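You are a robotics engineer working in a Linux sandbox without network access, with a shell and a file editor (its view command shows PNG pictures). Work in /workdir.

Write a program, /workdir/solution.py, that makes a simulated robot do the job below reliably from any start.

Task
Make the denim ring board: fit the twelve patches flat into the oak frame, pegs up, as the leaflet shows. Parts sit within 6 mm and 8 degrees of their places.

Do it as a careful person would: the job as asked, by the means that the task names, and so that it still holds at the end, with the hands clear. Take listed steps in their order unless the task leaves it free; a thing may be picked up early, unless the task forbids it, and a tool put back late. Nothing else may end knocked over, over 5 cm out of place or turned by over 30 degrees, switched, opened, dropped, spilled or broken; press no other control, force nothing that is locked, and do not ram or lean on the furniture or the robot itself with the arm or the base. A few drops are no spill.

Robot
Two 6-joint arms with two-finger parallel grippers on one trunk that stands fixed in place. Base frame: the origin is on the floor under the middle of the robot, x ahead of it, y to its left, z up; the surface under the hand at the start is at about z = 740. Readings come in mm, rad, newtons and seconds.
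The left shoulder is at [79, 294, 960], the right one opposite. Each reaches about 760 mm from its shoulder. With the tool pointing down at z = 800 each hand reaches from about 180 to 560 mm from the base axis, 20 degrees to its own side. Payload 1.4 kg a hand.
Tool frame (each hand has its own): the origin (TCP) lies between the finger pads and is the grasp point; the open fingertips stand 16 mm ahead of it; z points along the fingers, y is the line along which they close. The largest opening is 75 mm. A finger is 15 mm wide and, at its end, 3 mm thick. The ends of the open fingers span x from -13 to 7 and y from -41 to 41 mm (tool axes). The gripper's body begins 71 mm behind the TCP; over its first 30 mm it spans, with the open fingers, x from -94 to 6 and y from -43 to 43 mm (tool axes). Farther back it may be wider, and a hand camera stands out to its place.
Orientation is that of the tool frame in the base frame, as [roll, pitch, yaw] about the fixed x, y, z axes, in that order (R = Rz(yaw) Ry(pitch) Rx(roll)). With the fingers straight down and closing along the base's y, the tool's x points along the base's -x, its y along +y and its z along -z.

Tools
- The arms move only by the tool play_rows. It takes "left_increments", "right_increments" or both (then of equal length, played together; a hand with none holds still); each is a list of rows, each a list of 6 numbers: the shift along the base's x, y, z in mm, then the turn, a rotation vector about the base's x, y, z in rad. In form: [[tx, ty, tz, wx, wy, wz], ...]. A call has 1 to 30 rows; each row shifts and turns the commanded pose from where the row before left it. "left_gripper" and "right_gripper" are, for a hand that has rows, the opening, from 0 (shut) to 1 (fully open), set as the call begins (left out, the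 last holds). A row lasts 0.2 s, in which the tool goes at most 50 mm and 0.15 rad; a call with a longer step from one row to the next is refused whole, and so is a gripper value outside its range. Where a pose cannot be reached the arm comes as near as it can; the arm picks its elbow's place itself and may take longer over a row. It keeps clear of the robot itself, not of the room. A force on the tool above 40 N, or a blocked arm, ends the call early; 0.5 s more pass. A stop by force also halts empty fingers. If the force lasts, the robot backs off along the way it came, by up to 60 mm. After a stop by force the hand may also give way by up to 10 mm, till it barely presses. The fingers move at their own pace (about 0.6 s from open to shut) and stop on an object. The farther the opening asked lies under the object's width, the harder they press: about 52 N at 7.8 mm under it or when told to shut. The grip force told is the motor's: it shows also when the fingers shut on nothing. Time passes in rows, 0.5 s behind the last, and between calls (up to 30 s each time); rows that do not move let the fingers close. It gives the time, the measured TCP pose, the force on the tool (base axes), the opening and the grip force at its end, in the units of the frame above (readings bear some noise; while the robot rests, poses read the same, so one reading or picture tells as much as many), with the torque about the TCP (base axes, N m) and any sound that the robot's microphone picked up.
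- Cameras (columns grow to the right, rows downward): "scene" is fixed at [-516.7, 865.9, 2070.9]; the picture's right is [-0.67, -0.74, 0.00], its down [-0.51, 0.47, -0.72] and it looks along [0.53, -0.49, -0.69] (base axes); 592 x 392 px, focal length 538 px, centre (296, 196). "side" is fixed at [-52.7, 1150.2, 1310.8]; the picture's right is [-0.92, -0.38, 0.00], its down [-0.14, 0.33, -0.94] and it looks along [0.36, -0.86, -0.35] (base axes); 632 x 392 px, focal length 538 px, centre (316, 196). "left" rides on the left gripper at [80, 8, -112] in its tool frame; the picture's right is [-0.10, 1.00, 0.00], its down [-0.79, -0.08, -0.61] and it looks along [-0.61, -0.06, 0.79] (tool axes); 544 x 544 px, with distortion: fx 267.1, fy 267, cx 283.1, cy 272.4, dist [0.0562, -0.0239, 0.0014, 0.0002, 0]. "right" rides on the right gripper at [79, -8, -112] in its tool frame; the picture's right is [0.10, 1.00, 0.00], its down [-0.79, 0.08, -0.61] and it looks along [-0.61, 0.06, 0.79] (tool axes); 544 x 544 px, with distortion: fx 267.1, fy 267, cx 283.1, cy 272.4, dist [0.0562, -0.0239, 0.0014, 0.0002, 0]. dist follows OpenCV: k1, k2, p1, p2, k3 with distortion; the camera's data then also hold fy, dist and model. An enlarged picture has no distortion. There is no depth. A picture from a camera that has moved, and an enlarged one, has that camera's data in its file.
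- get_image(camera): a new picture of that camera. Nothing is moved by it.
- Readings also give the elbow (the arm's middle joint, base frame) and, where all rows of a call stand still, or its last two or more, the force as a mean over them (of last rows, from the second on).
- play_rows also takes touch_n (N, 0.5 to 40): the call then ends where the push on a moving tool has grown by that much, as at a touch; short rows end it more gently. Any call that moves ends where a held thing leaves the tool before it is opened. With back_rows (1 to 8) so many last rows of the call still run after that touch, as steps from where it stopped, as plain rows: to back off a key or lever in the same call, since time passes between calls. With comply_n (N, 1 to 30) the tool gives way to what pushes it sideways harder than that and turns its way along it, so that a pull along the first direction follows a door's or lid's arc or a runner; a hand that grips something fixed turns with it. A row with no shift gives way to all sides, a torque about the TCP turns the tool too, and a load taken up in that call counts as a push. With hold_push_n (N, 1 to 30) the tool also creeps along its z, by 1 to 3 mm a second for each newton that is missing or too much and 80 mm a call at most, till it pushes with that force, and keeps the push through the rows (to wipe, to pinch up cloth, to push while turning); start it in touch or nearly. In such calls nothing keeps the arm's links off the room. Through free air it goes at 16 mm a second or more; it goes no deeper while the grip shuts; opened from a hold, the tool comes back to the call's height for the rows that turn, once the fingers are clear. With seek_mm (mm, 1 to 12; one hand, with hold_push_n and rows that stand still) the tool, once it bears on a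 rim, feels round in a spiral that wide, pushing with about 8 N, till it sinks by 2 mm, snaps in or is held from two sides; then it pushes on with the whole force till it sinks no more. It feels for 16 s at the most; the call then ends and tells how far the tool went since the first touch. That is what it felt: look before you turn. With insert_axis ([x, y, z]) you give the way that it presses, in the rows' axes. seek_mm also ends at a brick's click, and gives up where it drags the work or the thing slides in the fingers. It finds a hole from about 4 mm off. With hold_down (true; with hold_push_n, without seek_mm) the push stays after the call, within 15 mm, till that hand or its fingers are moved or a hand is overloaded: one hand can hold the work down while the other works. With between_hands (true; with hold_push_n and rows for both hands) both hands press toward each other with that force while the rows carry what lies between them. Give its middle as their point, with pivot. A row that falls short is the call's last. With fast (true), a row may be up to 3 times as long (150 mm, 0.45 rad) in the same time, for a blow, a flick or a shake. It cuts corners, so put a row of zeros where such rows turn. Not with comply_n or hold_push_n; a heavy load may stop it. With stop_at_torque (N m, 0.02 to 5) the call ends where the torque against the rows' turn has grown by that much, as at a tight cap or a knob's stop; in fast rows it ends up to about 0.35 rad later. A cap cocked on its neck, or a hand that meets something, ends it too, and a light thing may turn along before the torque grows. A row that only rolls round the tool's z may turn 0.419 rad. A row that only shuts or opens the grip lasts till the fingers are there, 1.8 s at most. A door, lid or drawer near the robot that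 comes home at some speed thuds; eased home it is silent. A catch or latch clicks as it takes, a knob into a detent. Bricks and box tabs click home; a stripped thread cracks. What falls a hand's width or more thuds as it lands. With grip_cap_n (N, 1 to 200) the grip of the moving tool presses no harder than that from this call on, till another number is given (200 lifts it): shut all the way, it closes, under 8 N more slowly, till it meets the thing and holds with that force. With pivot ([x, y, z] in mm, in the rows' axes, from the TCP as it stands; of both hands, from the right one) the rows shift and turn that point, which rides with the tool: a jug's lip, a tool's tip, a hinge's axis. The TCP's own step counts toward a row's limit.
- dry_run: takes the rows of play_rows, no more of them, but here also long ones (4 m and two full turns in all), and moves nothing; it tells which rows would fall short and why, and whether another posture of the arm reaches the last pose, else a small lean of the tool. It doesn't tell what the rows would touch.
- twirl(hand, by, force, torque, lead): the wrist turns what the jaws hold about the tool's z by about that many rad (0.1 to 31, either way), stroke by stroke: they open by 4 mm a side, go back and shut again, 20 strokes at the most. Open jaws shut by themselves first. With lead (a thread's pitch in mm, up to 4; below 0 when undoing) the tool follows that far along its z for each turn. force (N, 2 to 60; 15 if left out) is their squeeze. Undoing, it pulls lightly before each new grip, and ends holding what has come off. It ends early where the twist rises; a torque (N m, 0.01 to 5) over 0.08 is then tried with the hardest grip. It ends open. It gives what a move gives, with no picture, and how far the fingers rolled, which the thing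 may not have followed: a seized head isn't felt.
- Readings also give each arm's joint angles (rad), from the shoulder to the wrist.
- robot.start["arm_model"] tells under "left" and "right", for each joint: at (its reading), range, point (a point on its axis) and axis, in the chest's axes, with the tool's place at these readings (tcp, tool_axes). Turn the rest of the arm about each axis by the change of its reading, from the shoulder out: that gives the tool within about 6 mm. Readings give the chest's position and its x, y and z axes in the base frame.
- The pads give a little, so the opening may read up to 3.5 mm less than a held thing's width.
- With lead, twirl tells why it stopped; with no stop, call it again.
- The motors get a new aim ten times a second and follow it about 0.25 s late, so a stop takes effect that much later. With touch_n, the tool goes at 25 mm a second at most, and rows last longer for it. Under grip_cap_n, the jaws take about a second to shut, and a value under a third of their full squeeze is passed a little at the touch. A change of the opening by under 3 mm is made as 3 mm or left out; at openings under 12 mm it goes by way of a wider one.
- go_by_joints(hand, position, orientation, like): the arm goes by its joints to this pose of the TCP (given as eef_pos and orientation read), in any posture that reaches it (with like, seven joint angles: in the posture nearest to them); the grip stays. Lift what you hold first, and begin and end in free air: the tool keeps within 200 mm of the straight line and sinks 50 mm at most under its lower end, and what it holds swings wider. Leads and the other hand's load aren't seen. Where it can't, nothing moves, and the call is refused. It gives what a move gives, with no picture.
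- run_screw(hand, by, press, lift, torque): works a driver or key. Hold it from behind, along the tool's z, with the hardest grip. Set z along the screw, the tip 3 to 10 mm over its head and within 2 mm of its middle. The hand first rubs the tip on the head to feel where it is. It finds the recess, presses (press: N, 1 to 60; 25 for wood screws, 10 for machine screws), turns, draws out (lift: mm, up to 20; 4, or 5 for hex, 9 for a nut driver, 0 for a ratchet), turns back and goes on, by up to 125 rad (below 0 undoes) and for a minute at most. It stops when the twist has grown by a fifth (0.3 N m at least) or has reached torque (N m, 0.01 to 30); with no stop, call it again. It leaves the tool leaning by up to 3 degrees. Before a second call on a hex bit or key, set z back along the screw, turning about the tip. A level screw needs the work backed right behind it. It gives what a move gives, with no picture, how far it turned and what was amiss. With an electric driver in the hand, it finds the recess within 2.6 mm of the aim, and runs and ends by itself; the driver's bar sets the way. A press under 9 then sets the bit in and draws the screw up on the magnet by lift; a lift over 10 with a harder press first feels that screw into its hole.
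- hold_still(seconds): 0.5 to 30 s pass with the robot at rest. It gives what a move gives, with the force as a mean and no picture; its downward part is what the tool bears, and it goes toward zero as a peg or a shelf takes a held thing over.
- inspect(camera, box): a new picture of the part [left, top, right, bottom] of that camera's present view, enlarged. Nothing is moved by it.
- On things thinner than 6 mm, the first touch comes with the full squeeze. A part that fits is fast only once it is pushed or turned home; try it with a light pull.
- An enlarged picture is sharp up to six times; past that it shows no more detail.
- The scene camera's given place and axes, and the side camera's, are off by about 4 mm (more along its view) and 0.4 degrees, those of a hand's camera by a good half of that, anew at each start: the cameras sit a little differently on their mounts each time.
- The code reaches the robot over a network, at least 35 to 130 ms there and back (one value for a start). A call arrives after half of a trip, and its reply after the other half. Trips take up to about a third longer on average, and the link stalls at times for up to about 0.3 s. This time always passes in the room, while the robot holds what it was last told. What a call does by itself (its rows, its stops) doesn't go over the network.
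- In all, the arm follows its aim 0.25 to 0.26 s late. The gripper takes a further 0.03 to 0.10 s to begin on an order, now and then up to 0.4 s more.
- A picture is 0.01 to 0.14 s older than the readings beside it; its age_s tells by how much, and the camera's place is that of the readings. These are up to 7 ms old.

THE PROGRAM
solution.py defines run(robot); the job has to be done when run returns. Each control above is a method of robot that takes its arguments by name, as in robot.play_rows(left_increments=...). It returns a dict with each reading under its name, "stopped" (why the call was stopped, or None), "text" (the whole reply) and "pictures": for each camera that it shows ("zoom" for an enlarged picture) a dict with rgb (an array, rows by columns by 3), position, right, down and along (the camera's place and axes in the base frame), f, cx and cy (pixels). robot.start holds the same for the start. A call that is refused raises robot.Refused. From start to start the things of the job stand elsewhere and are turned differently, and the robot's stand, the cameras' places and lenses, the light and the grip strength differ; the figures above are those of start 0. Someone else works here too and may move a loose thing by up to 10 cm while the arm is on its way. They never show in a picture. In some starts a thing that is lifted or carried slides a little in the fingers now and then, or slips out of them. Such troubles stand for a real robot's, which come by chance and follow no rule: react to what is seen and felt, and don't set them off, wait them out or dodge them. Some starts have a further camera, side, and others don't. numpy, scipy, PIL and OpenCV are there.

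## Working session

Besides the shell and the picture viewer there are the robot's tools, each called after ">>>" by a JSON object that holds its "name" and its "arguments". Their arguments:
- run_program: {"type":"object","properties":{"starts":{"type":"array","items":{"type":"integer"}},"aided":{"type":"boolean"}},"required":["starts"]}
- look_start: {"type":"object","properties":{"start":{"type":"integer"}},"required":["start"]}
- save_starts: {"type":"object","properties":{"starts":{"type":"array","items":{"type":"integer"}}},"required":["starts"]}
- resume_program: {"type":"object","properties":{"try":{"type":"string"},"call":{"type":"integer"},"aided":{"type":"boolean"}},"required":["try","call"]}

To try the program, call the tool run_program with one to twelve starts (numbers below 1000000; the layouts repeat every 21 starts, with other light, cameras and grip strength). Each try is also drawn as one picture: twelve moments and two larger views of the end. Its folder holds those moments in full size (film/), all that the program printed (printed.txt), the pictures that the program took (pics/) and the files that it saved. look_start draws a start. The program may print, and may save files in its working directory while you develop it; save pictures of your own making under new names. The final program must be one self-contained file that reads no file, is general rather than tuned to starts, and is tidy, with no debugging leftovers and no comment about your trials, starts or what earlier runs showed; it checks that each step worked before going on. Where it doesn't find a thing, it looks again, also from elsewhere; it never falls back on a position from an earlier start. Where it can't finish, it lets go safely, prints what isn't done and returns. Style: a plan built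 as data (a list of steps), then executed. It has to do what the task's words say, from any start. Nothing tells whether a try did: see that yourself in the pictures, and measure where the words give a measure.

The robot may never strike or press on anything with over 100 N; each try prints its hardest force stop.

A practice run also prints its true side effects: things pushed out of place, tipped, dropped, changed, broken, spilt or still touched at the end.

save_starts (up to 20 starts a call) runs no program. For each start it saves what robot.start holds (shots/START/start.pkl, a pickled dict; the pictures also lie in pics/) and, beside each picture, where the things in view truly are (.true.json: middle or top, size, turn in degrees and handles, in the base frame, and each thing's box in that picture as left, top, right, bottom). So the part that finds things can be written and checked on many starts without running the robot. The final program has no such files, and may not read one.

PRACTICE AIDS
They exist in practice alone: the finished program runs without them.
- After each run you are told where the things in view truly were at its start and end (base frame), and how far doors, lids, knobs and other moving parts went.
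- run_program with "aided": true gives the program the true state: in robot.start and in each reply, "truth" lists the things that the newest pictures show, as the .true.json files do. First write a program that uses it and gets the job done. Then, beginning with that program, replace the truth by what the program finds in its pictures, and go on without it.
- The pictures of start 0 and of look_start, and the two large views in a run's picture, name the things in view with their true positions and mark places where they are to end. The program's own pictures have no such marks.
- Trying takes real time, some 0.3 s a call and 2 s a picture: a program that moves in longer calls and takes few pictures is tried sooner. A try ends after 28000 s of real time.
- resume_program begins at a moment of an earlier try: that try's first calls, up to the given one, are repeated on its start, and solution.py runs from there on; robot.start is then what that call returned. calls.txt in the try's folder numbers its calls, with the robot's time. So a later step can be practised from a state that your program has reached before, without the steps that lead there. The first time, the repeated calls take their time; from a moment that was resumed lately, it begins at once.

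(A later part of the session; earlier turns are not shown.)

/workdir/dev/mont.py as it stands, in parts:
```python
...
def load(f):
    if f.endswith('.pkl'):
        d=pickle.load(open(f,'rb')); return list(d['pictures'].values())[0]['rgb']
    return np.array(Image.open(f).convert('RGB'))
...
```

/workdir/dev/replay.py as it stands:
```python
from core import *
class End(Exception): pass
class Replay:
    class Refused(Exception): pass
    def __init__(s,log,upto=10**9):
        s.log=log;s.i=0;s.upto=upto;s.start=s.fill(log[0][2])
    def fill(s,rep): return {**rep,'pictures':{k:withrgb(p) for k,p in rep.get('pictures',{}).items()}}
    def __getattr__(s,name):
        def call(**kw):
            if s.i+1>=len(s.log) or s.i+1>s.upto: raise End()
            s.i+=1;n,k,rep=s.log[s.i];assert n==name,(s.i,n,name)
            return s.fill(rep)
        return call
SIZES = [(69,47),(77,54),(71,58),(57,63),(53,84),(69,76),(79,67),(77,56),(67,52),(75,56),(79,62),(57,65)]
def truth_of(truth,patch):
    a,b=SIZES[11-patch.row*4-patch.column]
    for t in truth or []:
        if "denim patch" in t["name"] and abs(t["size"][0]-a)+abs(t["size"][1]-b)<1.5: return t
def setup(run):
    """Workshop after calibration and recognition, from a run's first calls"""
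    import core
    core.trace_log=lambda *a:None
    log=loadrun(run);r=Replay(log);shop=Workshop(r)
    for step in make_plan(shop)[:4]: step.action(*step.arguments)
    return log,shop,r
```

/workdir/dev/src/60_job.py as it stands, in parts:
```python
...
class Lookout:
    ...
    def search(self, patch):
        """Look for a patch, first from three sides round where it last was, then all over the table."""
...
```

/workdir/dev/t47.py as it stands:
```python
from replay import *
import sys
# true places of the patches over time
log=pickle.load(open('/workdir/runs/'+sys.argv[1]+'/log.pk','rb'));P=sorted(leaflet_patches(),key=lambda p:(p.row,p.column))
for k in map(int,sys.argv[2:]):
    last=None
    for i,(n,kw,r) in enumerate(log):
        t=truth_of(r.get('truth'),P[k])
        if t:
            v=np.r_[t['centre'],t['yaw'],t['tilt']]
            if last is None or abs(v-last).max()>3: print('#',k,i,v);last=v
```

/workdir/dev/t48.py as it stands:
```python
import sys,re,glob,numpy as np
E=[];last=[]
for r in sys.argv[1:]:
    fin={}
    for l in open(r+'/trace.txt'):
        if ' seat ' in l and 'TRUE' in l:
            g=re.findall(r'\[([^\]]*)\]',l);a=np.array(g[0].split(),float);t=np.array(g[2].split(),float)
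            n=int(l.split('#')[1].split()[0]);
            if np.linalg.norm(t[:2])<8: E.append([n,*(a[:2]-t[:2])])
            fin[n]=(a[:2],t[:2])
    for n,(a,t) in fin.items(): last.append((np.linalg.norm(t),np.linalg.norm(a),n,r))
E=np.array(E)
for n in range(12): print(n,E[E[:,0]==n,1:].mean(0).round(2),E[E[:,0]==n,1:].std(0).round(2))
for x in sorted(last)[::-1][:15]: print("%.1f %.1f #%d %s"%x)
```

>>> {"name": "run_program", "arguments": {"starts": [112,114,212,217,203,220,201,213,214,215,207,208], "aided": true}}

```text
start 112: the program ran to its end; ended at 857 s after 683 calls; force stops 0; side effects: none; picture: runs/032_start112/film.png
truly, at the start (base frame, mm): dark denim patch middle [400.0, -314.0, 758.0], turned -11.0 degrees; pale denim patch middle [680.0, 154.0, 758.0], turned -66.0 degrees; grey denim patch middle [674.0, -283.0, 758.0], turned 86.0 degrees; cream denim patch middle [567.0, 143.0, 758.0], turned -85.0 degrees; grey denim patch middle [794.0, 193.0, 758.0], turned 100.0 degrees; cream denim patch middle [483.0, -434.0, 758.0], turned 53.0 degrees; dark denim patch middle [512.0, 298.0, 758.0], turned -69.0 degrees; pale denim patch middle [339.0, -147.0, 758.0], turned -139.0 degrees; pale denim patch middle [566.0, -614.0, 758.0], turned 57.0 degrees; dark denim patch middle [291.0, 0.0, 758.0], turned 50.0 degrees; cream denim patch middle [611.0, -413.0, 758.0], turned -77.0 degrees; grey denim patch middle [360.0, 311.0, 758.0], turned 39.0 degrees; oak frame middle [510.0, -120.0, 749.0], turned -90.0 degrees; red square mop pad middle [480.0, 495.0, 753.0], turned -100.0 degrees; red square mop pad middle [555.0, 492.0, 753.0], turned -76.0 degrees
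truly, at the end (base frame, mm): dark denim patch middle [446.0, -39.0, 767.0], turned -90.0 degrees; pale denim patch middle [450.0, -96.0, 767.0], turned -90.0 degrees; grey denim patch middle [453.0, -159.0, 767.0], turned -90.0 degrees; cream denim patch middle [458.0, -209.0, 767.0], turned -90.0 degrees; grey denim patch middle [510.0, -31.0, 767.0], turned -90.0 degrees; cream denim patch middle [510.0, -80.0, 767.0], turned -90.0 degrees; dark denim patch middle [512.0, -138.0, 767.0], turned -90.0 degrees; pale denim patch middle [511.0, -198.0, 767.0], turned -90.0 degrees; pale denim patch middle [573.0, -37.0, 767.0], turned -90.0 degrees; dark denim patch middle [571.0, -93.0, 767.0], turned -90.0 degrees; cream denim patch middle [568.0, -154.0, 767.0], turned -90.0 degrees; grey denim patch middle [567.0, -208.0, 767.0], turned -90.0 degrees; red square mop pad middle [480.0, 495.0, 753.0], turned -100.0 degrees; teal square mop pad middle [477.0, 570.0, 753.0], turned -82.0 degrees; red square mop pad middle [555.0, 492.0, 753.0], turned -76.0 degrees; teal square mop pad middle [553.0, 568.0, 753.0], turned -85.0 degrees
309 found #7 [707.3 264.8 741.1 89.1 0.3] TRUE[702.0 269.0 740.0 89.0 0.0]
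All twelve patches lie flat at their places.
calls 683 cpu 61

start 114: the program ran to its end; ended at 886 s after 652 calls; force stops 0; side effects: none; picture: runs/032_start114/film.png
truly, at the start (base frame, mm): dark denim patch middle [250.0, -224.0, 758.0], turned -122.0 degrees; pale denim patch middle [520.0, 337.0, 758.0], turned 166.0 degrees; grey denim patch middle [579.0, -370.0, 758.0], turned -70.0 degrees; cream denim patch middle [648.0, 350.0, 758.0], turned 171.0 degrees; grey denim patch middle [671.0, 250.0, 758.0], turned 115.0 degrees; cream denim patch middle [406.0, -436.0, 758.0], turned -159.0 degrees; dark denim patch middle [491.0, 191.0, 758.0], turned 135.0 degrees; pale denim patch middle [501.0, -248.0, 758.0], turned 72.0 degrees; pale denim patch middle [657.0, -503.0, 758.0], turned -22.0 degrees; dark denim patch middle [501.0, 468.0, 758.0], turned -28.0 degrees; cream denim patch middle [717.0, -341.0, 758.0], turned 168.0 degrees; grey denim patch middle [315.0, 248.0, 758.0], turned -62.0 degrees; oak frame middle [510.0, -20.0, 749.0], turned -90.0 degrees; red square mop pad middle [480.0, 595.0, 753.0], turned -100.0 degrees
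truly, at the end (base frame, mm): dark denim patch middle [446.0, 62.0, 767.0], turned -90.0 degrees; pale denim patch middle [450.0, 5.0, 767.0], turned -90.0 degrees; grey denim patch middle [452.0, -56.0, 767.0], turned -90.0 degrees; cream denim patch middle [458.0, -108.0, 767.0], turned -90.0 degrees; grey denim patch middle [511.0, 70.0, 767.0], turned -90.0 degrees; cream denim patch middle [510.0, 25.0, 767.0], turned -90.0 degrees; dark denim patch middle [512.0, -35.0, 767.0], turned -90.0 degrees; pale denim patch middle [511.0, -98.0, 767.0], turned -90.0 degrees; pale denim patch middle [573.0, 63.0, 767.0], turned -90.0 degrees; dark denim patch middle [572.0, 8.0, 767.0], turned -90.0 degrees; cream denim patch middle [568.0, -58.0, 767.0], turned -90.0 degrees; grey denim patch middle [567.0, -108.0, 767.0], turned -90.0 degrees; red square mop pad middle [480.0, 595.0, 753.0], turned -100.0 degrees; teal square mop pad middle [477.0, 670.0, 753.0], turned -82.0 degrees; red square mop pad middle [555.0, 592.0, 753.0], turned -76.0 degrees
All twelve patches lie flat at their places.
calls 652 cpu 61

start 212: the program ran to its end; ended at 767 s after 602 calls; force stops 0; side effects: none; picture: runs/032_start212/film.png
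truly, at the start (base frame, mm): dark denim patch middle [412.0, -148.0, 758.0], turned 65.0 degrees; pale denim patch middle [574.0, 485.0, 758.0], turned -70.0 degrees; grey denim patch middle [639.0, -333.0, 758.0], turned -115.0 degrees; cream denim patch middle [364.0, 345.0, 758.0], turned 30.0 degrees; grey denim patch middle [678.0, 428.0, 758.0], turned -91.0 degrees; cream denim patch middle [297.0, -305.0, 758.0], turned -172.0 degrees; dark denim patch middle [569.0, 275.0, 758.0], turned -169.0 degrees; pale denim patch middle [294.0, 62.0, 758.0], turned 118.0 degrees; pale denim patch middle [798.0, -245.0, 758.0], turned 96.0 degrees; dark denim patch middle [553.0, 378.0, 758.0], turned 48.0 degrees; cream denim patch middle [634.0, -188.0, 758.0], turned -109.0 degrees; grey denim patch middle [382.0, 449.0, 758.0], turned -84.0 degrees; oak frame middle [510.0, 80.0, 749.0], turned -90.0 degrees
truly, at the end (base frame, mm): dark denim patch middle [448.0, 163.0, 767.0], turned -90.0 degrees; pale denim patch middle [450.0, 105.0, 767.0], turned -90.0 degrees; grey denim patch middle [452.0, 43.0, 767.0], turned -90.0 degrees; cream denim patch middle [456.0, -8.0, 767.0], turned -90.0 degrees; grey denim patch middle [511.0, 170.0, 767.0], turned -90.0 degrees; cream denim patch middle [510.0, 124.0, 767.0], turned -90.0 degrees; dark denim patch middle [512.0, 63.0, 767.0], turned -90.0 degrees; pale denim patch middle [511.0, 3.0, 767.0], turned -90.0 degrees; pale denim patch middle [573.0, 163.0, 767.0], turned -90.0 degrees; dark denim patch middle [572.0, 106.0, 767.0], turned -90.0 degrees; cream denim patch middle [568.0, 43.0, 767.0], turned -90.0 degrees; grey denim patch middle [567.0, -8.0, 767.0], turned -90.0 degrees; red square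 mop pad middle [480.0, 695.0, 753.0], turned -100.0 degrees
536 found #9 [598.1 -265.6 738.8 -115.1 0.4] TRUE[600.0 -276.0 740.0 -116.0 0.0]
All twelve patches lie flat at their places.
calls 602 cpu 55

start 217: the program ran to its end; ended at 900 s after 700 calls; force stops 0; side effects: none; picture: runs/032_start217/film.png
truly, at the start (base frame, mm): dark denim patch middle [400.0, -314.0, 758.0], turned -11.0 degrees; pale denim patch middle [680.0, 154.0, 758.0], turned -66.0 degrees; grey denim patch middle [674.0, -283.0, 758.0], turned 86.0 degrees; cream denim patch middle [567.0, 143.0, 758.0], turned -85.0 degrees; grey denim patch middle [794.0, 193.0, 758.0], turned 100.0 degrees; cream denim patch middle [483.0, -434.0, 758.0], turned 53.0 degrees; dark denim patch middle [512.0, 298.0, 758.0], turned -69.0 degrees; pale denim patch middle [339.0, -147.0, 758.0], turned -139.0 degrees; pale denim patch middle [566.0, -614.0, 758.0], turned 57.0 degrees; dark denim patch middle [291.0, 0.0, 758.0], turned 50.0 degrees; cream denim patch middle [611.0, -413.0, 758.0], turned -77.0 degrees; grey denim patch middle [360.0, 311.0, 758.0], turned 39.0 degrees; oak frame middle [510.0, -120.0, 749.0], turned -90.0 degrees
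truly, at the end (base frame, mm): dark denim patch middle [445.0, -38.0, 767.0], turned -90.0 degrees; pale denim patch middle [449.0, -96.0, 767.0], turned -90.0 degrees; grey denim patch middle [451.0, -156.0, 767.0], turned -90.0 degrees; cream denim patch middle [457.0, -208.0, 767.0], turned -90.0 degrees; grey denim patch middle [510.0, -30.0, 767.0], turned -90.0 degrees; cream denim patch middle [509.0, -75.0, 767.0], turned -90.0 degrees; dark denim patch middle [511.0, -138.0, 767.0], turned -90.0 degrees; pale denim patch middle [510.0, -198.0, 767.0], turned -90.0 degrees; pale denim patch middle [572.0, -37.0, 767.0], turned -90.0 degrees; dark denim patch middle [571.0, -93.0, 767.0], turned -90.0 degrees; cream denim patch middle [568.0, -157.0, 767.0], turned -90.0 degrees; grey denim patch middle [566.0, -208.0, 767.0], turned -90.0 degrees; red square mop pad middle [480.0, 495.0, 753.0], turned -100.0 degrees; teal square mop pad middle [477.0, 570.0, 753.0], turned -82.0 degrees; red square mop pad middle [555.0, 492.0, 753.0], turned -76.0 degrees; teal square mop pad middle [553.0, 568.0, 753.0], turned -85.0 degrees
318 found #7 [700.9 261.2 741.1 110.0 0.2] TRUE[693.0 267.0 740.0 110.0 0.0]
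407 found #6 [425.6 -437.8 738.5 51.7 0.3] TRUE[420.0 -435.0 740.0 52.0 0.0]
All twelve patches lie flat at their places.
calls 700 cpu 63

start 203: the program ran to its end; ended at 852 s after 653 calls; force stops 0; side effects: none; picture: runs/032_start203/film.png
truly, at the start (base frame, mm): dark denim patch middle [310.0, -392.0, 758.0], turned 74.0 degrees; pale denim patch middle [587.0, 265.0, 758.0], turned -164.0 degrees; grey denim patch middle [435.0, -368.0, 758.0], turned 54.0 degrees; cream denim patch middle [669.0, 5.0, 758.0], turned 30.0 degrees; grey denim patch middle [651.0, 383.0, 758.0], turned 121.0 degrees; cream denim patch middle [547.0, -402.0, 758.0], turned -105.0 degrees; dark denim patch middle [484.0, 143.0, 758.0], turned 118.0 degrees; pale denim patch middle [315.0, -241.0, 758.0], turned 38.0 degrees; pale denim patch middle [692.0, -376.0, 758.0], turned 65.0 degrees; dark denim patch middle [467.0, 259.0, 758.0], turned -100.0 degrees; cream denim patch middle [552.0, -294.0, 758.0], turned 162.0 degrees; grey denim patch middle [409.0, 363.0, 758.0], turned -149.0 degrees; oak frame middle [510.0, -70.0, 749.0], turned -90.0 degrees
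truly, at the end (base frame, mm): dark denim patch middle [446.0, 12.0, 767.0], turned -90.0 degrees; pale denim patch middle [450.0, -46.0, 767.0], turned -89.0 degrees; grey denim patch middle [452.0, -109.0, 767.0], turned -90.0 degrees; cream denim patch middle [457.0, -158.0, 767.0], turned -90.0 degrees; grey denim patch middle [511.0, 20.0, 767.0], turned -90.0 degrees; cream denim patch middle [511.0, -25.0, 767.0], turned -90.0 degrees; dark denim patch middle [512.0, -87.0, 767.0], turned -90.0 degrees; pale denim patch middle [511.0, -148.0, 767.0], turned -90.0 degrees; pale denim patch middle [573.0, 13.0, 767.0], turned -90.0 degrees; dark denim patch middle [572.0, -45.0, 767.0], turned -90.0 degrees; cream denim patch middle [568.0, -108.0, 767.0], turned -90.0 degrees; grey denim patch middle [567.0, -158.0, 767.0], turned -90.0 degrees; red square mop pad middle [480.0, 545.0, 753.0], turned -100.0 degrees; red square mop pad middle [555.0, 542.0, 753.0], turned -76.0 degrees
All twelve patches lie flat at their places.
calls 653 cpu 61

start 220: the program ran to its end; ended at 812 s after 634 calls; force stops 0; side effects: none; picture: runs/032_start220/film.png
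truly, at the start (base frame, mm): dark denim patch middle [308.0, -75.0, 758.0], turned 128.0 degrees; pale denim patch middle [667.0, 45.0, 758.0], turned 71.0 degrees; grey denim patch middle [651.0, -337.0, 758.0], turned -97.0 degrees; cream denim patch middle [261.0, 377.0, 758.0], turned -14.0 degrees; grey denim patch middle [593.0, 347.0, 758.0], turned -129.0 degrees; cream denim patch middle [286.0, -377.0, 758.0], turned 164.0 degrees; dark denim patch middle [308.0, 38.0, 758.0], turned 73.0 degrees; pale denim patch middle [406.0, -265.0, 758.0], turned -84.0 degrees; pale denim patch middle [535.0, -417.0, 758.0], turned 130.0 degrees; dark denim patch middle [454.0, 419.0, 758.0], turned -65.0 degrees; cream denim patch middle [542.0, -191.0, 758.0], turned 106.0 degrees; grey denim patch middle [730.0, 402.0, 758.0], turned -95.0 degrees
truly, at the end (base frame, mm): dark denim patch middle [447.0, 113.0, 767.0], turned -90.0 degrees; pale denim patch middle [450.0, 56.0, 767.0], turned -90.0 degrees; grey denim patch middle [452.0, -6.0, 767.0], turned -90.0 degrees; cream denim patch middle [456.0, -57.0, 767.0], turned -90.0 degrees; grey denim patch middle [511.0, 121.0, 767.0], turned -90.0 degrees; cream denim patch middle [510.0, 76.0, 767.0], turned -90.0 degrees; dark denim patch middle [512.0, 15.0, 767.0], turned -90.0 degrees; pale denim patch middle [511.0, -46.0, 767.0], turned -90.0 degrees; pale denim patch middle [573.0, 114.0, 767.0], turned -90.0 degrees; dark denim patch middle [572.0, 57.0, 767.0], turned -90.0 degrees; cream denim patch middle [568.0, -7.0, 767.0], turned -90.0 degrees; grey denim patch middle [567.0, -57.0, 767.0], turned -90.0 degrees; red square mop pad middle [480.0, 645.0, 753.0], turned -100.0 degrees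; red square mop pad middle [555.0, 642.0, 753.0], turned -76.0 degrees; teal square mop pad middle [477.0, 720.0, 753.0], turned -82.0 degrees
All twelve patches lie flat at their places.
calls 634 cpu 61

start 201: the program ran to its end; ended at 776 s after 638 calls; force stops 0; side effects: none; picture: runs/032_start201/film.png
truly, at the start (base frame, mm): dark denim patch middle [409.0, -170.0, 758.0], turned 93.0 degrees; pale denim patch middle [359.0, -29.0, 758.0], turned -44.0 degrees; grey denim patch middle [564.0, -347.0, 758.0], turned -78.0 degrees; cream denim patch middle [304.0, 95.0, 758.0], turned 20.0 degrees; grey denim patch middle [432.0, 348.0, 758.0], turned -177.0 degrees; cream denim patch middle [313.0, -236.0, 758.0], turned 150.0 degrees; dark denim patch middle [527.0, 190.0, 758.0], turned 139.0 degrees; pale denim patch middle [456.0, -307.0, 758.0], turned -72.0 degrees; pale denim patch middle [474.0, -448.0, 758.0], turned 128.0 degrees; dark denim patch middle [740.0, 291.0, 758.0], turned 91.0 degrees; cream denim patch middle [667.0, -301.0, 758.0], turned -51.0 degrees; grey denim patch middle [642.0, 201.0, 758.0], turned 21.0 degrees; oak frame middle [560.0, -70.0, 749.0], turned -90.0 degrees
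truly, at the end (base frame, mm): dark denim patch middle [497.0, 11.0, 767.0], turned -91.0 degrees; pale denim patch middle [500.0, -46.0, 767.0], turned -91.0 degrees; grey denim patch middle [502.0, -108.0, 767.0], turned -90.0 degrees; cream denim patch middle [507.0, -159.0, 767.0], turned -90.0 degrees; grey denim patch middle [561.0, 19.0, 767.0], turned -90.0 degrees; cream denim patch middle [560.0, -29.0, 767.0], turned -90.0 degrees; dark denim patch middle [562.0, -88.0, 767.0], turned -90.0 degrees; pale denim patch middle [561.0, -149.0, 767.0], turned -90.0 degrees; pale denim patch middle [623.0, 13.0, 767.0], turned -90.0 degrees; dark denim patch middle [622.0, -43.0, 767.0], turned -90.0 degrees; cream denim patch middle [618.0, -108.0, 767.0], turned -90.0 degrees; grey denim patch middle [617.0, -159.0, 767.0], turned -90.0 degrees; red square mop pad middle [530.0, 545.0, 753.0], turned -100.0 degrees; red square mop pad middle [605.0, 542.0, 753.0], turned -76.0 degrees
All twelve patches lie flat at their places.
calls 638 cpu 65

start 213: the program ran to its end; ended at 811 s after 632 calls; force stops 0; side effects: none; picture: runs/032_start213/film.png
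truly, at the start (base frame, mm): dark denim patch middle [292.0, -216.0, 758.0], turned 57.0 degrees; pale denim patch middle [661.0, 140.0, 758.0], turned -131.0 degrees; grey denim patch middle [464.0, -390.0, 758.0], turned 138.0 degrees; cream denim patch middle [382.0, 155.0, 758.0], turned -111.0 degrees; grey denim patch middle [646.0, 237.0, 758.0], turned -83.0 degrees; cream denim patch middle [336.0, -512.0, 758.0], turned 173.0 degrees; dark denim patch middle [542.0, 128.0, 758.0], turned 18.0 degrees; pale denim patch middle [722.0, -366.0, 758.0], turned 59.0 degrees; pale denim patch middle [570.0, -339.0, 758.0], turned 45.0 degrees; dark denim patch middle [507.0, 244.0, 758.0], turned -151.0 degrees; cream denim patch middle [428.0, -283.0, 758.0], turned 173.0 degrees; grey denim patch middle [573.0, 348.0, 758.0], turned -8.0 degrees; oak frame middle [510.0, -70.0, 749.0], turned -90.0 degrees
truly, at the end (base frame, mm): dark denim patch middle [445.0, 12.0, 767.0], turned -90.0 degrees; pale denim patch middle [449.0, -45.0, 767.0], turned -90.0 degrees; grey denim patch middle [451.0, -108.0, 767.0], turned -90.0 degrees; cream denim patch middle [458.0, -158.0, 767.0], turned -90.0 degrees; grey denim patch middle [510.0, 20.0, 767.0], turned -90.0 degrees; cream denim patch middle [509.0, -26.0, 767.0], turned -90.0 degrees; dark denim patch middle [511.0, -87.0, 767.0], turned -89.0 degrees; pale denim patch middle [511.0, -148.0, 767.0], turned -90.0 degrees; pale denim patch middle [572.0, 13.0, 767.0], turned -90.0 degrees; dark denim patch middle [571.0, -43.0, 767.0], turned -90.0 degrees; cream denim patch middle [568.0, -108.0, 767.0], turned -90.0 degrees; grey denim patch middle [566.0, -158.0, 767.0], turned -90.0 degrees
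All twelve patches lie flat at their places.
calls 632 cpu 58

start 214: the program ran to its end; ended at 767 s after 650 calls; force stops 0; side effects: none; picture: runs/032_start214/film.png
truly, at the start (base frame, mm): dark denim patch middle [511.0, -310.0, 758.0], turned 8.0 degrees; pale denim patch middle [663.0, 110.0, 758.0], turned 128.0 degrees; grey denim patch middle [475.0, -475.0, 758.0], turned 39.0 degrees; cream denim patch middle [388.0, 138.0, 758.0], turned 160.0 degrees; grey denim patch middle [585.0, 268.0, 758.0], turned 100.0 degrees; cream denim patch middle [301.0, -493.0, 758.0], turned -15.0 degrees; dark denim patch middle [542.0, 154.0, 758.0], turned -98.0 degrees; pale denim patch middle [301.0, -292.0, 758.0], turned 4.0 degrees; pale denim patch middle [642.0, -585.0, 758.0], turned 26.0 degrees; dark denim patch middle [482.0, 277.0, 758.0], turned 91.0 degrees; cream denim patch middle [633.0, -377.0, 758.0], turned -98.0 degrees; grey denim patch middle [401.0, 241.0, 758.0], turned 99.0 degrees; oak frame middle [510.0, -120.0, 749.0], turned -90.0 degrees; red square mop pad middle [480.0, 495.0, 753.0], turned -100.0 degrees
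truly, at the end (base frame, mm): dark denim patch middle [446.0, -39.0, 767.0], turned -90.0 degrees; pale denim patch middle [449.0, -96.0, 767.0], turned -90.0 degrees; grey denim patch middle [454.0, -160.0, 767.0], turned -90.0 degrees; cream denim patch middle [456.0, -209.0, 767.0], turned -90.0 degrees; grey denim patch middle [510.0, -30.0, 767.0], turned -90.0 degrees; cream denim patch middle [510.0, -75.0, 767.0], turned -90.0 degrees; dark denim patch middle [512.0, -138.0, 767.0], turned -90.0 degrees; pale denim patch middle [511.0, -198.0, 767.0], turned -90.0 degrees; pale denim patch middle [573.0, -37.0, 767.0], turned -90.0 degrees; dark denim patch middle [571.0, -93.0, 767.0], turned -90.0 degrees; cream denim patch middle [568.0, -158.0, 767.0], turned -90.0 degrees; grey denim patch middle [567.0, -208.0, 767.0], turned -90.0 degrees; red square mop pad middle [480.0, 495.0, 753.0], turned -100.0 degrees; teal square mop pad middle [477.0, 570.0, 753.0], turned -82.0 degrees; red square mop pad middle [555.0, 492.0, 753.0], turned -76.0 degrees; teal square mop pad middle [553.0, 568.0, 753.0], turned -85.0 degrees
139 TAKEN [ 400. -340.]
490 found #11 [413.5 -328.6 740.6 9.6 1.4] TRUE[416.0 -325.0 740.0 10.0 0.0]
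All twelve patches lie flat at their places.
calls 650 cpu 53

start 215: the program ran to its end; ended at 928 s after 750 calls; force stops 0; side effects: none; picture: runs/032_start215/film.png
truly, at the start (base frame, mm): dark denim patch middle [611.0, -386.0, 758.0], turned -168.0 degrees; pale denim patch middle [633.0, 308.0, 758.0], turned -88.0 degrees; grey denim patch middle [534.0, -131.0, 758.0], turned -136.0 degrees; cream denim patch middle [260.0, 218.0, 758.0], turned -98.0 degrees; grey denim patch middle [757.0, 387.0, 758.0], turned 95.0 degrees; cream denim patch middle [333.0, -316.0, 758.0], turned 24.0 degrees; dark denim patch middle [501.0, 320.0, 758.0], turned -11.0 degrees; pale denim patch middle [373.0, -176.0, 758.0], turned 174.0 degrees; pale denim patch middle [443.0, -317.0, 758.0], turned -7.0 degrees; dark denim patch middle [477.0, 457.0, 758.0], turned -50.0 degrees; cream denim patch middle [641.0, -167.0, 758.0], turned -87.0 degrees; grey denim patch middle [241.0, 318.0, 758.0], turned 16.0 degrees; oak frame middle [510.0, 80.0, 749.0], turned -90.0 degrees
truly, at the end (base frame, mm): dark denim patch middle [446.0, 162.0, 767.0], turned -90.0 degrees; pale denim patch middle [449.0, 105.0, 767.0], turned -90.0 degrees; grey denim patch middle [451.0, 41.0, 767.0], turned -90.0 degrees; cream denim patch middle [455.0, -8.0, 767.0], turned -90.0 degrees; grey denim patch middle [511.0, 170.0, 767.0], turned -90.0 degrees; cream denim patch middle [510.0, 125.0, 767.0], turned -90.0 degrees; dark denim patch middle [511.0, 65.0, 767.0], turned -90.0 degrees; pale denim patch middle [510.0, 2.0, 767.0], turned -90.0 degrees; pale denim patch middle [573.0, 163.0, 767.0], turned -90.0 degrees; dark denim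 patch middle [571.0, 108.0, 767.0], turned -90.0 degrees; cream denim patch middle [568.0, 46.0, 767.0], turned -90.0 degrees; grey denim patch middle [566.0, -8.0, 767.0], turned -90.0 degrees; red square mop pad middle [480.0, 695.0, 753.0], turned -100.0 degrees
All twelve patches lie flat at their places.
calls 750 cpu 83

start 207: the program ran to its end; ended at 790 s after 645 calls; force stops 0; side effects: none; picture: runs/032_start207/film.png
truly, at the start (base frame, mm): dark denim patch middle [490.0, -281.0, 758.0], turned -49.0 degrees; pale denim patch middle [690.0, 266.0, 758.0], turned -26.0 degrees; grey denim patch middle [306.0, -189.0, 758.0], turned 110.0 degrees; cream denim patch middle [301.0, 101.0, 758.0], turned 41.0 degrees; grey denim patch middle [719.0, 399.0, 758.0], turned 106.0 degrees; cream denim patch middle [288.0, -377.0, 758.0], turned -168.0 degrees; dark denim patch middle [521.0, 217.0, 758.0], turned 165.0 degrees; pale denim patch middle [627.0, -388.0, 758.0], turned 136.0 degrees; pale denim patch middle [336.0, -474.0, 758.0], turned -18.0 degrees; dark denim patch middle [550.0, 331.0, 758.0], turned 122.0 degrees; cream denim patch middle [594.0, -245.0, 758.0], turned 59.0 degrees; grey denim patch middle [420.0, 399.0, 758.0], turned -86.0 degrees; oak frame middle [510.0, -20.0, 749.0], turned -90.0 degrees
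truly, at the end (base frame, mm): dark denim patch middle [448.0, 63.0, 767.0], turned -90.0 degrees; pale denim patch middle [451.0, 5.0, 767.0], turned -90.0 degrees; grey denim patch middle [453.0, -55.0, 767.0], turned -90.0 degrees; cream denim patch middle [458.0, -107.0, 767.0], turned -90.0 degrees; grey denim patch middle [511.0, 71.0, 767.0], turned -90.0 degrees; cream denim patch middle [510.0, 26.0, 767.0], turned -90.0 degrees; dark denim patch middle [512.0, -35.0, 767.0], turned -90.0 degrees; pale denim patch middle [511.0, -97.0, 767.0], turned -90.0 degrees; pale denim patch middle [573.0, 64.0, 767.0], turned -90.0 degrees; dark denim patch middle [572.0, 9.0, 767.0], turned -90.0 degrees; cream denim patch middle [568.0, -57.0, 767.0], turned -90.0 degrees; grey denim patch middle [567.0, -107.0, 767.0], turned -90.0 degrees; red square mop pad middle [480.0, 595.0, 753.0], turned -100.0 degrees; teal square mop pad middle [477.0, 670.0, 753.0], turned -82.0 degrees; red square mop pad middle [555.0, 592.0, 753.0], turned -76.0 degrees
All twelve patches lie flat at their places.
calls 645 cpu 53

start 208: the program ran to its end; ended at 891 s after 695 calls; force stops 0; side effects: none; picture: runs/032_start208/film.png
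truly, at the start (base frame, mm): dark denim patch middle [503.0, -444.0, 758.0], turned 49.0 degrees; pale denim patch middle [561.0, 202.0, 758.0], turned 147.0 degrees; grey denim patch middle [440.0, -273.0, 758.0], turned 3.0 degrees; cream denim patch middle [336.0, -16.0, 758.0], turned -95.0 degrees; grey denim patch middle [783.0, 315.0, 758.0], turned -4.0 degrees; cream denim patch middle [314.0, -351.0, 758.0], turned 70.0 degrees; dark denim patch middle [330.0, 245.0, 758.0], turned -84.0 degrees; pale denim patch middle [296.0, -208.0, 758.0], turned 176.0 degrees; pale denim patch middle [759.0, -299.0, 758.0], turned 40.0 degrees; dark denim patch middle [681.0, 297.0, 758.0], turned 91.0 degrees; cream denim patch middle [588.0, -240.0, 758.0], turned 17.0 degrees; grey denim patch middle [516.0, 417.0, 758.0], turned 56.0 degrees; red square mop pad middle [480.0, 595.0, 753.0], turned -100.0 degrees; teal square mop pad middle [477.0, 670.0, 753.0], turned -82.0 degrees; red square mop pad middle [555.0, 592.0, 753.0], turned -76.0 degrees; teal square mop pad middle [553.0, 668.0, 753.0], turned -85.0 degrees
truly, at the end (base frame, mm): dark denim patch middle [446.0, 62.0, 767.0], turned -90.0 degrees; pale denim patch middle [450.0, 5.0, 767.0], turned -90.0 degrees; grey denim patch middle [452.0, -55.0, 767.0], turned -90.0 degrees; cream denim patch middle [458.0, -108.0, 767.0], turned -90.0 degrees; grey denim patch middle [511.0, 70.0, 767.0], turned -90.0 degrees; cream denim patch middle [510.0, 25.0, 767.0], turned -90.0 degrees; dark denim patch middle [512.0, -35.0, 767.0], turned -90.0 degrees; pale denim patch middle [511.0, -98.0, 767.0], turned -90.0 degrees; pale denim patch middle [573.0, 63.0, 767.0], turned -90.0 degrees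; dark denim patch middle [572.0, 8.0, 767.0], turned -90.0 degrees; cream denim patch middle [568.0, -58.0, 767.0], turned -90.0 degrees; grey denim patch middle [567.0, -108.0, 767.0], turned -90.0 degrees; red square mop pad middle [480.0, 595.0, 753.0], turned -100.0 degrees; teal square mop pad middle [477.0, 670.0, 753.0], turned -82.0 degrees; red square mop pad middle [555.0, 592.0, 753.0], turned -76.0 degrees
346 STOP stopped in row 9 (left hand): the held thing left the tool; the commanded pose is now the measured one
All twelve patches lie flat at their places.
calls 695 cpu 64
```

```bash
cd /workdir/dev; for r in ../runs/032_*; do echo == $r $(grep -c carry $r/trace.txt) $(grep -c sight $r/trace.txt) $(grep -c seat $r/trace.txt); grep -E "SHORT|STOP|trouble|CHANGE|DRAG|grip" $r/trace.txt | cut -c1-140; done; python3 t48.py ../runs/032_* | tail -15 | head -6; grep carry ../runs/032_start215/trace.txt | cut -c1-130; cat > t53.py <<'EOF'
import pickle,sys,re
for r in sys.argv[1:]:
    L=pickle.load(open(r+'/log.pk','rb'));F=0;ev=[]
    for i,(n,k,rep) in enumerate(L):
        for l in rep.get('text','').split('\n'):
            if re.search('leant|hardest|thud|sound|heard|knock',l) and l not in [e[1] for e in ev]: ev.append((i,l))
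        for h in('left','right'):
            if h+'_contact_force' in rep: F=max(F,(round(sum(x*x for x in rep[h+'_contact_force'])**.5),i)) if F else (0,0)
    print(r[-12:],F,ev)
EOF
python3 t53.py ../runs/032_* ../runs/029_* ../runs/028_*
```

```text
== ../runs/032_start112 19 74 36
290 carry grey #7 DRAG cost 20.6 left bank 39 way [-85.5 57.0 0.0] from [799.6 187.0 739.9 100.0]
300 grip 13.2
== ../runs/032_start114 17 71 36
516 held CHANGE [0.3 0.3 -1.1 -0.3 -3.6 -2.7]
== ../runs/032_start201 17 70 36
== ../runs/032_start203 17 73 36
599 held CHANGE [-1.4 -0.1 -0.1 1.2 -0.5 3.0]
== ../runs/032_start207 17 71 36
== ../runs/032_start208 21 72 36
135 carry pale #3 DRAG cost 12.3 right bank -16 way [-49.7 -0.4 0.0] from [764.7 -293.8 739.9 40.0]
144 grip 13.3
336 carry grey #7 DRAG cost 13.2 left bank 24 way [-69.1 -2.2 0.0] from [783.8 322.5 739.9 -5.0]
346 STOP stopped in row 9 (left hand): the held thing left the tool; the commanded pose is now the measured one
346 grip 2.0
347 carry grey #7 DRAG cost 13.9 left bank 24 way [-76.2 -4.0 0.0] from [790.3 338.4 739.9 -3.9]
356 grip 13.3
== ../runs/032_start212 16 67 36
115 carry pale #3 DRAG cost 16.1 right bank -30 way [-82.7 -6.9 0.0] from [795.4 -238.3 740.0 95.0]
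125 grip 13.4
== ../runs/032_start213 16 73 36
== ../runs/032_start214 18 69 36
== ../runs/032_start215 19 82 51
391 carry grey #7 DRAG cost 13.2 left bank 24 way [-48.6 -6.0 0.0] from [758.7 387.0 740.1 95.0]
402 grip 13.4
417 held CHANGE [-0.6 0.2 2.9 0.2 0.2 0.0]
== ../runs/032_start217 22 74 36
288 carry grey #7 DRAG cost 19.0 left bank 35 way [-83.8 55.9 0.0] from [797.7 187.3 740.0 100.0]
297 grip 0.0
298 carry grey #7 DRAG cost 24.0 left bank 43 way [-92.9 60.0 0.0] from [808.1 196.5 740.0 99.4]
301 carry grey #7 DRAG cost 20.4 left bank 39 way [-85.3 57.9 0.0] from [798.9 181.0 740.0 100.0]
309 grip 13.7
== ../runs/032_start220 16 73 36
4.2 3.3 #8 ../runs/032_start112
4.2 2.8 #8 ../runs/032_start207
4.2 3.2 #6 ../runs/032_start112
4.1 3.4 #8 ../runs/032_start213
4.1 3.3 #8 ../runs/032_start114
4.1 2.9 #8 ../runs/032_start208
82 carry grey #0 cost 4.2 right hd 90 tilt 43 from [240.8 327.9 740.1 15.0 0.0] to frame
155 carry grey #0 cost 1.1 right hd 30 tilt 30 from [560.5 -3.5 748.2 -89.8 0.9] to frame
184 carry pale #3 cost 3.1 right hd -55 tilt 15 from [436.9 -313.3 740.1 -5.0 0.0] to [280.0 -20.0]
201 carry pale #3 cost 1.1 left hd -105 tilt 25 from [279.3 -20.9 740.1 155.1 0.0] to frame
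234 carry dark #2 cost 1.0 left hd 20 tilt 30 from [479.0 464.8 740.1 -50.0 0.0] to frame
270 carry cream #1 cost 2.3 right hd 40 tilt 35 from [643.1 -156.8 740.1 -85.0 0.0] to frame
333 carry cream #1 cost 1.3 left hd -25 tilt 30 from [564.5 53.8 749.2 -89.9 1.0] to frame
358 carry pale #4 cost 1.0 right hd -25 tilt 25 from [366.5 -172.9 740.1 175.0 0.0] to frame
391 carry grey #7 DRAG cost 13.2 left bank 24 way [-48.6 -6.0 0.0] from [758.7 387.0 740.1 95.0]
404 carry grey #7 cost 7.1 left hd 15 tilt 49 from [705.9 388.9 740.1 94.0 0.0] to [520.0 420.0]
407 carry grey #7 cost 6.7 left hd 10 tilt 46 from [704.4 373.2 740.1 91.9 0.0] to [520.0 420.0]
422 carry grey #7 cost 0.9 left hd 65 tilt 15 from [520.0 419.7 740.1 41.9 0.0] to frame
450 carry dark #5 cost 0.4 left hd 35 tilt 20 from [499.4 328.2 740.1 -10.0 0.0] to frame
483 carry cream #6 cost 1.9 right hd -45 tilt 15 from [332.5 -317.1 740.1 25.0 0.0] to [280.0 -60.0]
499 carry cream #6 cost 0.5 left hd -100 tilt 15 from [280.6 -61.1 740.1 155.2 0.0] to frame
544 carry cream #8 cost 0.7 right hd 70 tilt 25 from [258.2 218.5 740.1 -100.0 0.0] to frame
591 carry dark #11 cost 3.2 right hd -25 tilt 40 from [618.7 -377.0 740.1 -170.0 0.0] to frame
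642 carry pale #10 cost 1.2 left hd -5 tilt 30 from [633.2 313.1 740.1 -90.0 0.0] to frame
688 carry grey #9 cost 0.5 right hd 5 tilt 25 from [531.2 -124.2 740.1 -135.0 0.0] to frame
032_start112 (14, 563) []
032_start114 (16, 84) []
032_start201 (14, 83) []
032_start203 (15, 434) []
032_start207 (14, 64) []
032_start208 (16, 348) []
032_start212 (15, 587) []
032_start213 (13, 522) []
032_start214 (16, 374) []
032_start215 (14, 644) []
032_start217 (16, 290) []
032_start220 (14, 517) []
029_start105 (15, 188) []
029_start106 (15, 292) []
029_start108 (15, 80) []
029_start109 (16, 132) []
029_start111 (14, 114) []
029_start112 (15, 71) []
029_start113 (15, 268) []
029_start114 (16, 117) [(518, 'the right forearm leant on something, up to 34 N'), (518, 'hardest press of base, trunk or arm so far: 31 N')]
029_start115 (15, 258) []
029_start116 (16, 541) []
029_start119 (14, 458) []
029_start122 (15, 131) []
/028_start15 (14, 218) []
/028_start16 (15, 286) []
/028_start17 (15, 629) []
/028_start19 (15, 465) []
s/028_start2 (15, 345) []
s/028_start7 (16, 599) []
```

```bash
cd /workdir/dev; awk '$1>=104 && $1<=184 || $1>=296 && $1<=358' ../runs/032_start215/trace.txt | grep -v frame | cut -c1-110; echo; awk '$1>=288 && $1<=320' ../runs/032_start217/trace.txt | cut -c1-130;  awk '$1>=336 && $1<=360' ../runs/032_start208/trace.txt | cut -c1-130; python3 t47.py 032_start217 7; python3 t47.py 032_start208 7;  python3 t47.py 032_start112 7
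```

```text
105 sight #0 [-2.0 -3.2 16.6][-0.1 -0.1 -0.5] TRUE[-5.0 -8.2 27.0 64.0 0.0 0.0]
109 sight #0 [-4.8 -5.2 16.7][-0.2 0.0 -0.4] TRUE[-8.0 -10.2 27.0 64.0 0.0 0.0]
113 sight #0 [-3.7 -2.5 0.1][-0.1 0.1 0.1] TRUE[-8.0 -10.2 11.0 48.0 0.0 0.0]
117 sight #0 [3.6 8.1 -1.9][0.6 0.4 0.4] TRUE[-0.0 -1.2 9.0 47.0 0.0 0.0]
121 sight #0 [3.7 3.4 -2.0][-0.0 0.1 0.2] TRUE[-0.0 -4.2 9.0 46.0 0.0 0.0]
125 sight #0 [-3.3 -6.9 -0.9][-0.6 -0.7 0.1] TRUE[-7.0 -15.2 10.0 48.0 -1.0 1.0]
130 seat #0 [-6.4 -13.6 0.0][0.1 0.1 -0.5] TRUE[-7.0 -15.2 9.0 46.0 -1.0 0.0]
134 seat #0 [-7.5 -14.7 0.0][-0.1 0.0 -0.7] TRUE[-7.0 -15.2 9.0 46.0 -1.0 0.0]
138 seat #0 [-7.7 -14.9 0.0][-0.2 -0.1 -0.6] TRUE[-7.0 -15.2 9.0 46.0 -1.0 0.0]
142 seat #0 [-7.4 -14.3 0.0][-0.3 -0.1 -0.8] TRUE[-7.0 -15.2 9.0 46.0 -1.0 0.0]
147 seat #0 [-7.3 -15.7 0.0][0.6 0.1 -0.4] TRUE[-7.0 -15.2 9.0 46.0 -1.0 0.0]
151 seat #0 [-7.3 -14.6 0.0][0.2 0.1 -0.7] TRUE[-7.0 -15.2 9.0 46.0 -1.0 0.0]
155 seat #0 [-6.5 -15.1 0.0][0.0 -0.1 -0.8] TRUE[-7.0 -15.2 9.0 46.0 -1.0 0.0]
161 at peg [-1.0 -1.0 -0.7] lag 3 F[-2.0 -0.1 0.2]
162 way [-5.5 -5.0][0.8 1.2][6.2]
167 sight #0 [-8.9 -10.0 58.2][0.4 -0.2 -1.2] TRUE[-9.0 -11.2 67.0 104.0 -1.0 0.0]
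171 sight #0 [-4.7 -4.6 18.5][-0.5 -0.3 -0.4] TRUE[-4.0 -6.2 27.0 65.0 0.0 1.0]
175 sight #0 [-4.5 -2.9 0.2][-0.5 -0.1 -0.3] TRUE[-4.0 -4.2 9.0 47.0 0.0 0.0]
179 sight #0 [-1.2 1.9 0.2][-0.6 1.2 1.1] TRUE[-0.0 0.8 9.0 48.0 1.0 1.0]
184 seat #0 [-0.7 1.2 0.0][-0.1 0.1 1.0] TRUE[-0.0 0.8 9.0 46.0 1.0 0.0]
184 carry pale #3 cost 3.1 right hd -55 tilt 15 from [436.9 -313.3 740.1 -5.0 0.0] to [280.0 -20.0]
299 sight #1 [1.2 3.6 -0.6][0.1 0.1 -0.0] TRUE[1.7 1.2 9.0 46.0 0.0 0.0]
303 sight #1 [-4.5 -0.5 0.1][1.0 -0.4 -0.1] TRUE[-4.3 -2.8 9.0 48.0 -1.0 1.0]
308 seat #1 [-4.6 -2.9 0.0][-0.3 0.1 -0.1] TRUE[-4.3 -2.8 9.0 46.0 0.0 0.0]
312 seat #1 [-5.0 -3.2 0.0][-0.1 -0.1 -0.3] TRUE[-4.3 -2.8 9.0 46.0 0.0 0.0]
316 seat #1 [-5.0 -3.9 0.0][-0.2 -0.1 -0.2] TRUE[-4.3 -2.8 9.0 46.0 0.0 0.0]
320 seat #1 [-4.7 -2.9 0.0][-0.3 -0.1 -0.3] TRUE[-4.3 -2.8 9.0 46.0 0.0 0.0]
325 seat #1 [-4.2 -3.8 0.0][0.1 -0.1 -0.3] TRUE[-4.3 -2.8 9.0 46.0 0.0 0.0]
329 seat #1 [-4.6 -3.7 0.0][0.2 0.1 -0.2] TRUE[-4.3 -2.8 9.0 46.0 0.0 0.0]
333 seat #1 [-3.7 -3.8 0.0][0.2 -0.0 -0.2] TRUE[-4.3 -2.8 9.0 46.0 0.0 0.0]
338 at peg [-0.7 0.7 0.1] lag 4 F[1.7 -1.0 -0.3]
339 way [-1.5 -14.8][0.0 1.0][6.1]
342 sight #1 [-3.5 -1.9 -0.4][-0.2 -0.1 -0.3] TRUE[-4.3 -2.8 9.0 46.0 0.0 0.0]
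346 sight #1 [-1.3 2.8 -0.5][-0.5 -0.1 -0.0] TRUE[-2.3 2.2 9.0 46.0 0.0 0.0]
351 seat #1 [-2.0 1.7 0.0][-0.3 -0.1 -0.1] TRUE[-2.3 1.2 9.0 46.0 0.0 0.0]
355 seat #0 [0.9 1.0 0.0][-0.3 -0.1 -0.2] TRUE[-0.0 1.8 9.0 46.0 0.0 0.0]
356 seat #3 [-0.3 0.7 0.0][-0.3 -0.3 -0.4] TRUE[0.0 1.2 9.0 46.0 0.0 0.0]
357 seat #2 [-1.7 1.0 0.0][-0.3 -0.2 -0.5] TRUE[-1.7 1.0 9.0 46.0 0.0 0.0]
358 seat #1 [-2.3 1.1 0.0][-0.2 -0.2 -0.2] TRUE[-2.3 1.2 9.0 46.0 0.0 0.0]

288 seat #4 [-0.1 2.1 0.0][-0.2 0.0 0.3] TRUE[1.0 2.1 9.0 46.0 0.0 0.0]
288 carry grey #7 DRAG cost 19.0 left bank 35 way [-83.8 55.9 0.0] from [797.7 187.3 740.0 100.0]
296 at peg [11.4 -1.0 26.6] lag 43 F[5.6 -1.4 0.7]
297 grip 0.0
298 carry grey #7 DRAG cost 24.0 left bank 43 way [-92.9 60.0 0.0] from [808.1 196.5 740.0 99.4]
301 fit share 0.89 n 64
301 carry grey #7 DRAG cost 20.4 left bank 39 way [-85.3 57.9 0.0] from [798.9 181.0 740.0 100.0]
306 at peg [2.0 -0.5 0.0] lag 15 F[-12.2 1.4 4.2]
309 grip 13.7
311 carry grey #7 cost 7.3 left hd -0 tilt 46 from [722.3 250.1 740.0 100.0 0.0] to [280.0 20.0]
314 fit share 0.03 n 2
318 found #7 [700.9 261.2 741.1 110.0 0.2] TRUE[693.0 267.0 740.0 110.0 0.0]
318 carry grey #7 cost 5.9 left hd 5 tilt 43 from [700.9 261.2 740.0 110.0 0.0] to [280.0 20.0]
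336 seat #4 [-0.1 2.3 0.0][-0.2 0.0 0.1] TRUE[-0.0 3.1 9.0 46.0 0.0 0.0]
336 carry grey #7 DRAG cost 13.2 left bank 24 way [-69.1 -2.2 0.0] from [783.8 322.5 739.9 -5.0]
344 at peg [0.4 0.3 -0.9] lag 14 F[-4.8 0.6 1.9]
346 STOP stopped in row 9 (left hand): the held thing left the tool; the commanded pose is now the measured one
346 grip 2.0
347 carry grey #7 DRAG cost 13.9 left bank 24 way [-76.2 -4.0 0.0] from [790.3 338.4 739.9 -3.9]
353 at peg [0.6 -0.6 -0.6] lag 14 F[2.0 0.7 1.1]
356 grip 13.3
358 carry grey #7 cost 4.0 left hd 10 tilt 43 from [711.9 343.1 739.9 -10.6 0.0] to frame
# 7 0 [794. 193. 758. 100.   0.]
# 7 297 [798. 194. 759. 100.   0.]
# 7 307 [797. 194. 765. 103.  16.]
# 7 308 [792. 201. 772. 113.  48.]
# 7 309 [700. 249. 773. 112.  48.]
# 7 310 [693. 267. 759. 110.   0.]
# 7 325 [691. 267. 814. 110.   1.]
# 7 326 [278.  21. 824.  11.   0.]
# 7 330 [280.  19. 765.  11.   0.]
# 7 332 [278.  21. 760.  10.   1.]
# 7 343 [273.  20. 817.  10.   1.]
# 7 344 [497. -31. 823. -89.   0.]
# 7 348 [506. -37. 789. -90.   0.]
# 7 352 [502. -38. 784. -90.   1.]
# 7 356 [502. -38. 768. -90.   1.]
# 7 360 [511. -30. 769. -90.   2.]
# 7 0 [783. 315. 758.  -4.   0.]
# 7 345 [785. 316. 762.  -5.   6.]
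# 7 346 [781. 320. 759. -11.   0.]
# 7 355 [787. 324. 772. -21.  23.]
# 7 356 [709. 324. 772. -20.  23.]
# 7 357 [711. 329. 759. -22.   0.]
# 7 365 [709. 330. 813. -22.   1.]
# 7 366 [505.  71. 827. -89.   0.]
# 7 370 [504.  62. 785. -91.   0.]
# 7 378 [504.  64. 768. -90.   0.]
# 7 382 [511.  68. 769. -91.   2.]
# 7 0 [794. 193. 758. 100.   0.]
# 7 298 [798. 201. 768.  93.  27.]
# 7 299 [793. 205. 771.  89.  47.]
# 7 300 [701. 254. 772.  88.  47.]
# 7 301 [702. 269. 759.  89.   0.]
# 7 318 [700. 270. 816.  89.   1.]
# 7 319 [318.  22. 826.   0.   1.]
# 7 323 [318.  20. 765.   0.   0.]
# 7 324 [318.  20. 760.   0.   0.]
# 7 335 [315.  18. 817.  -1.   1.]
# 7 336 [502. -32. 824. -89.   1.]
# 7 340 [504. -36. 787. -90.   0.]
# 7 344 [505. -36. 768. -90.   0.]
# 7 348 [511. -30. 768. -90.   1.]
```

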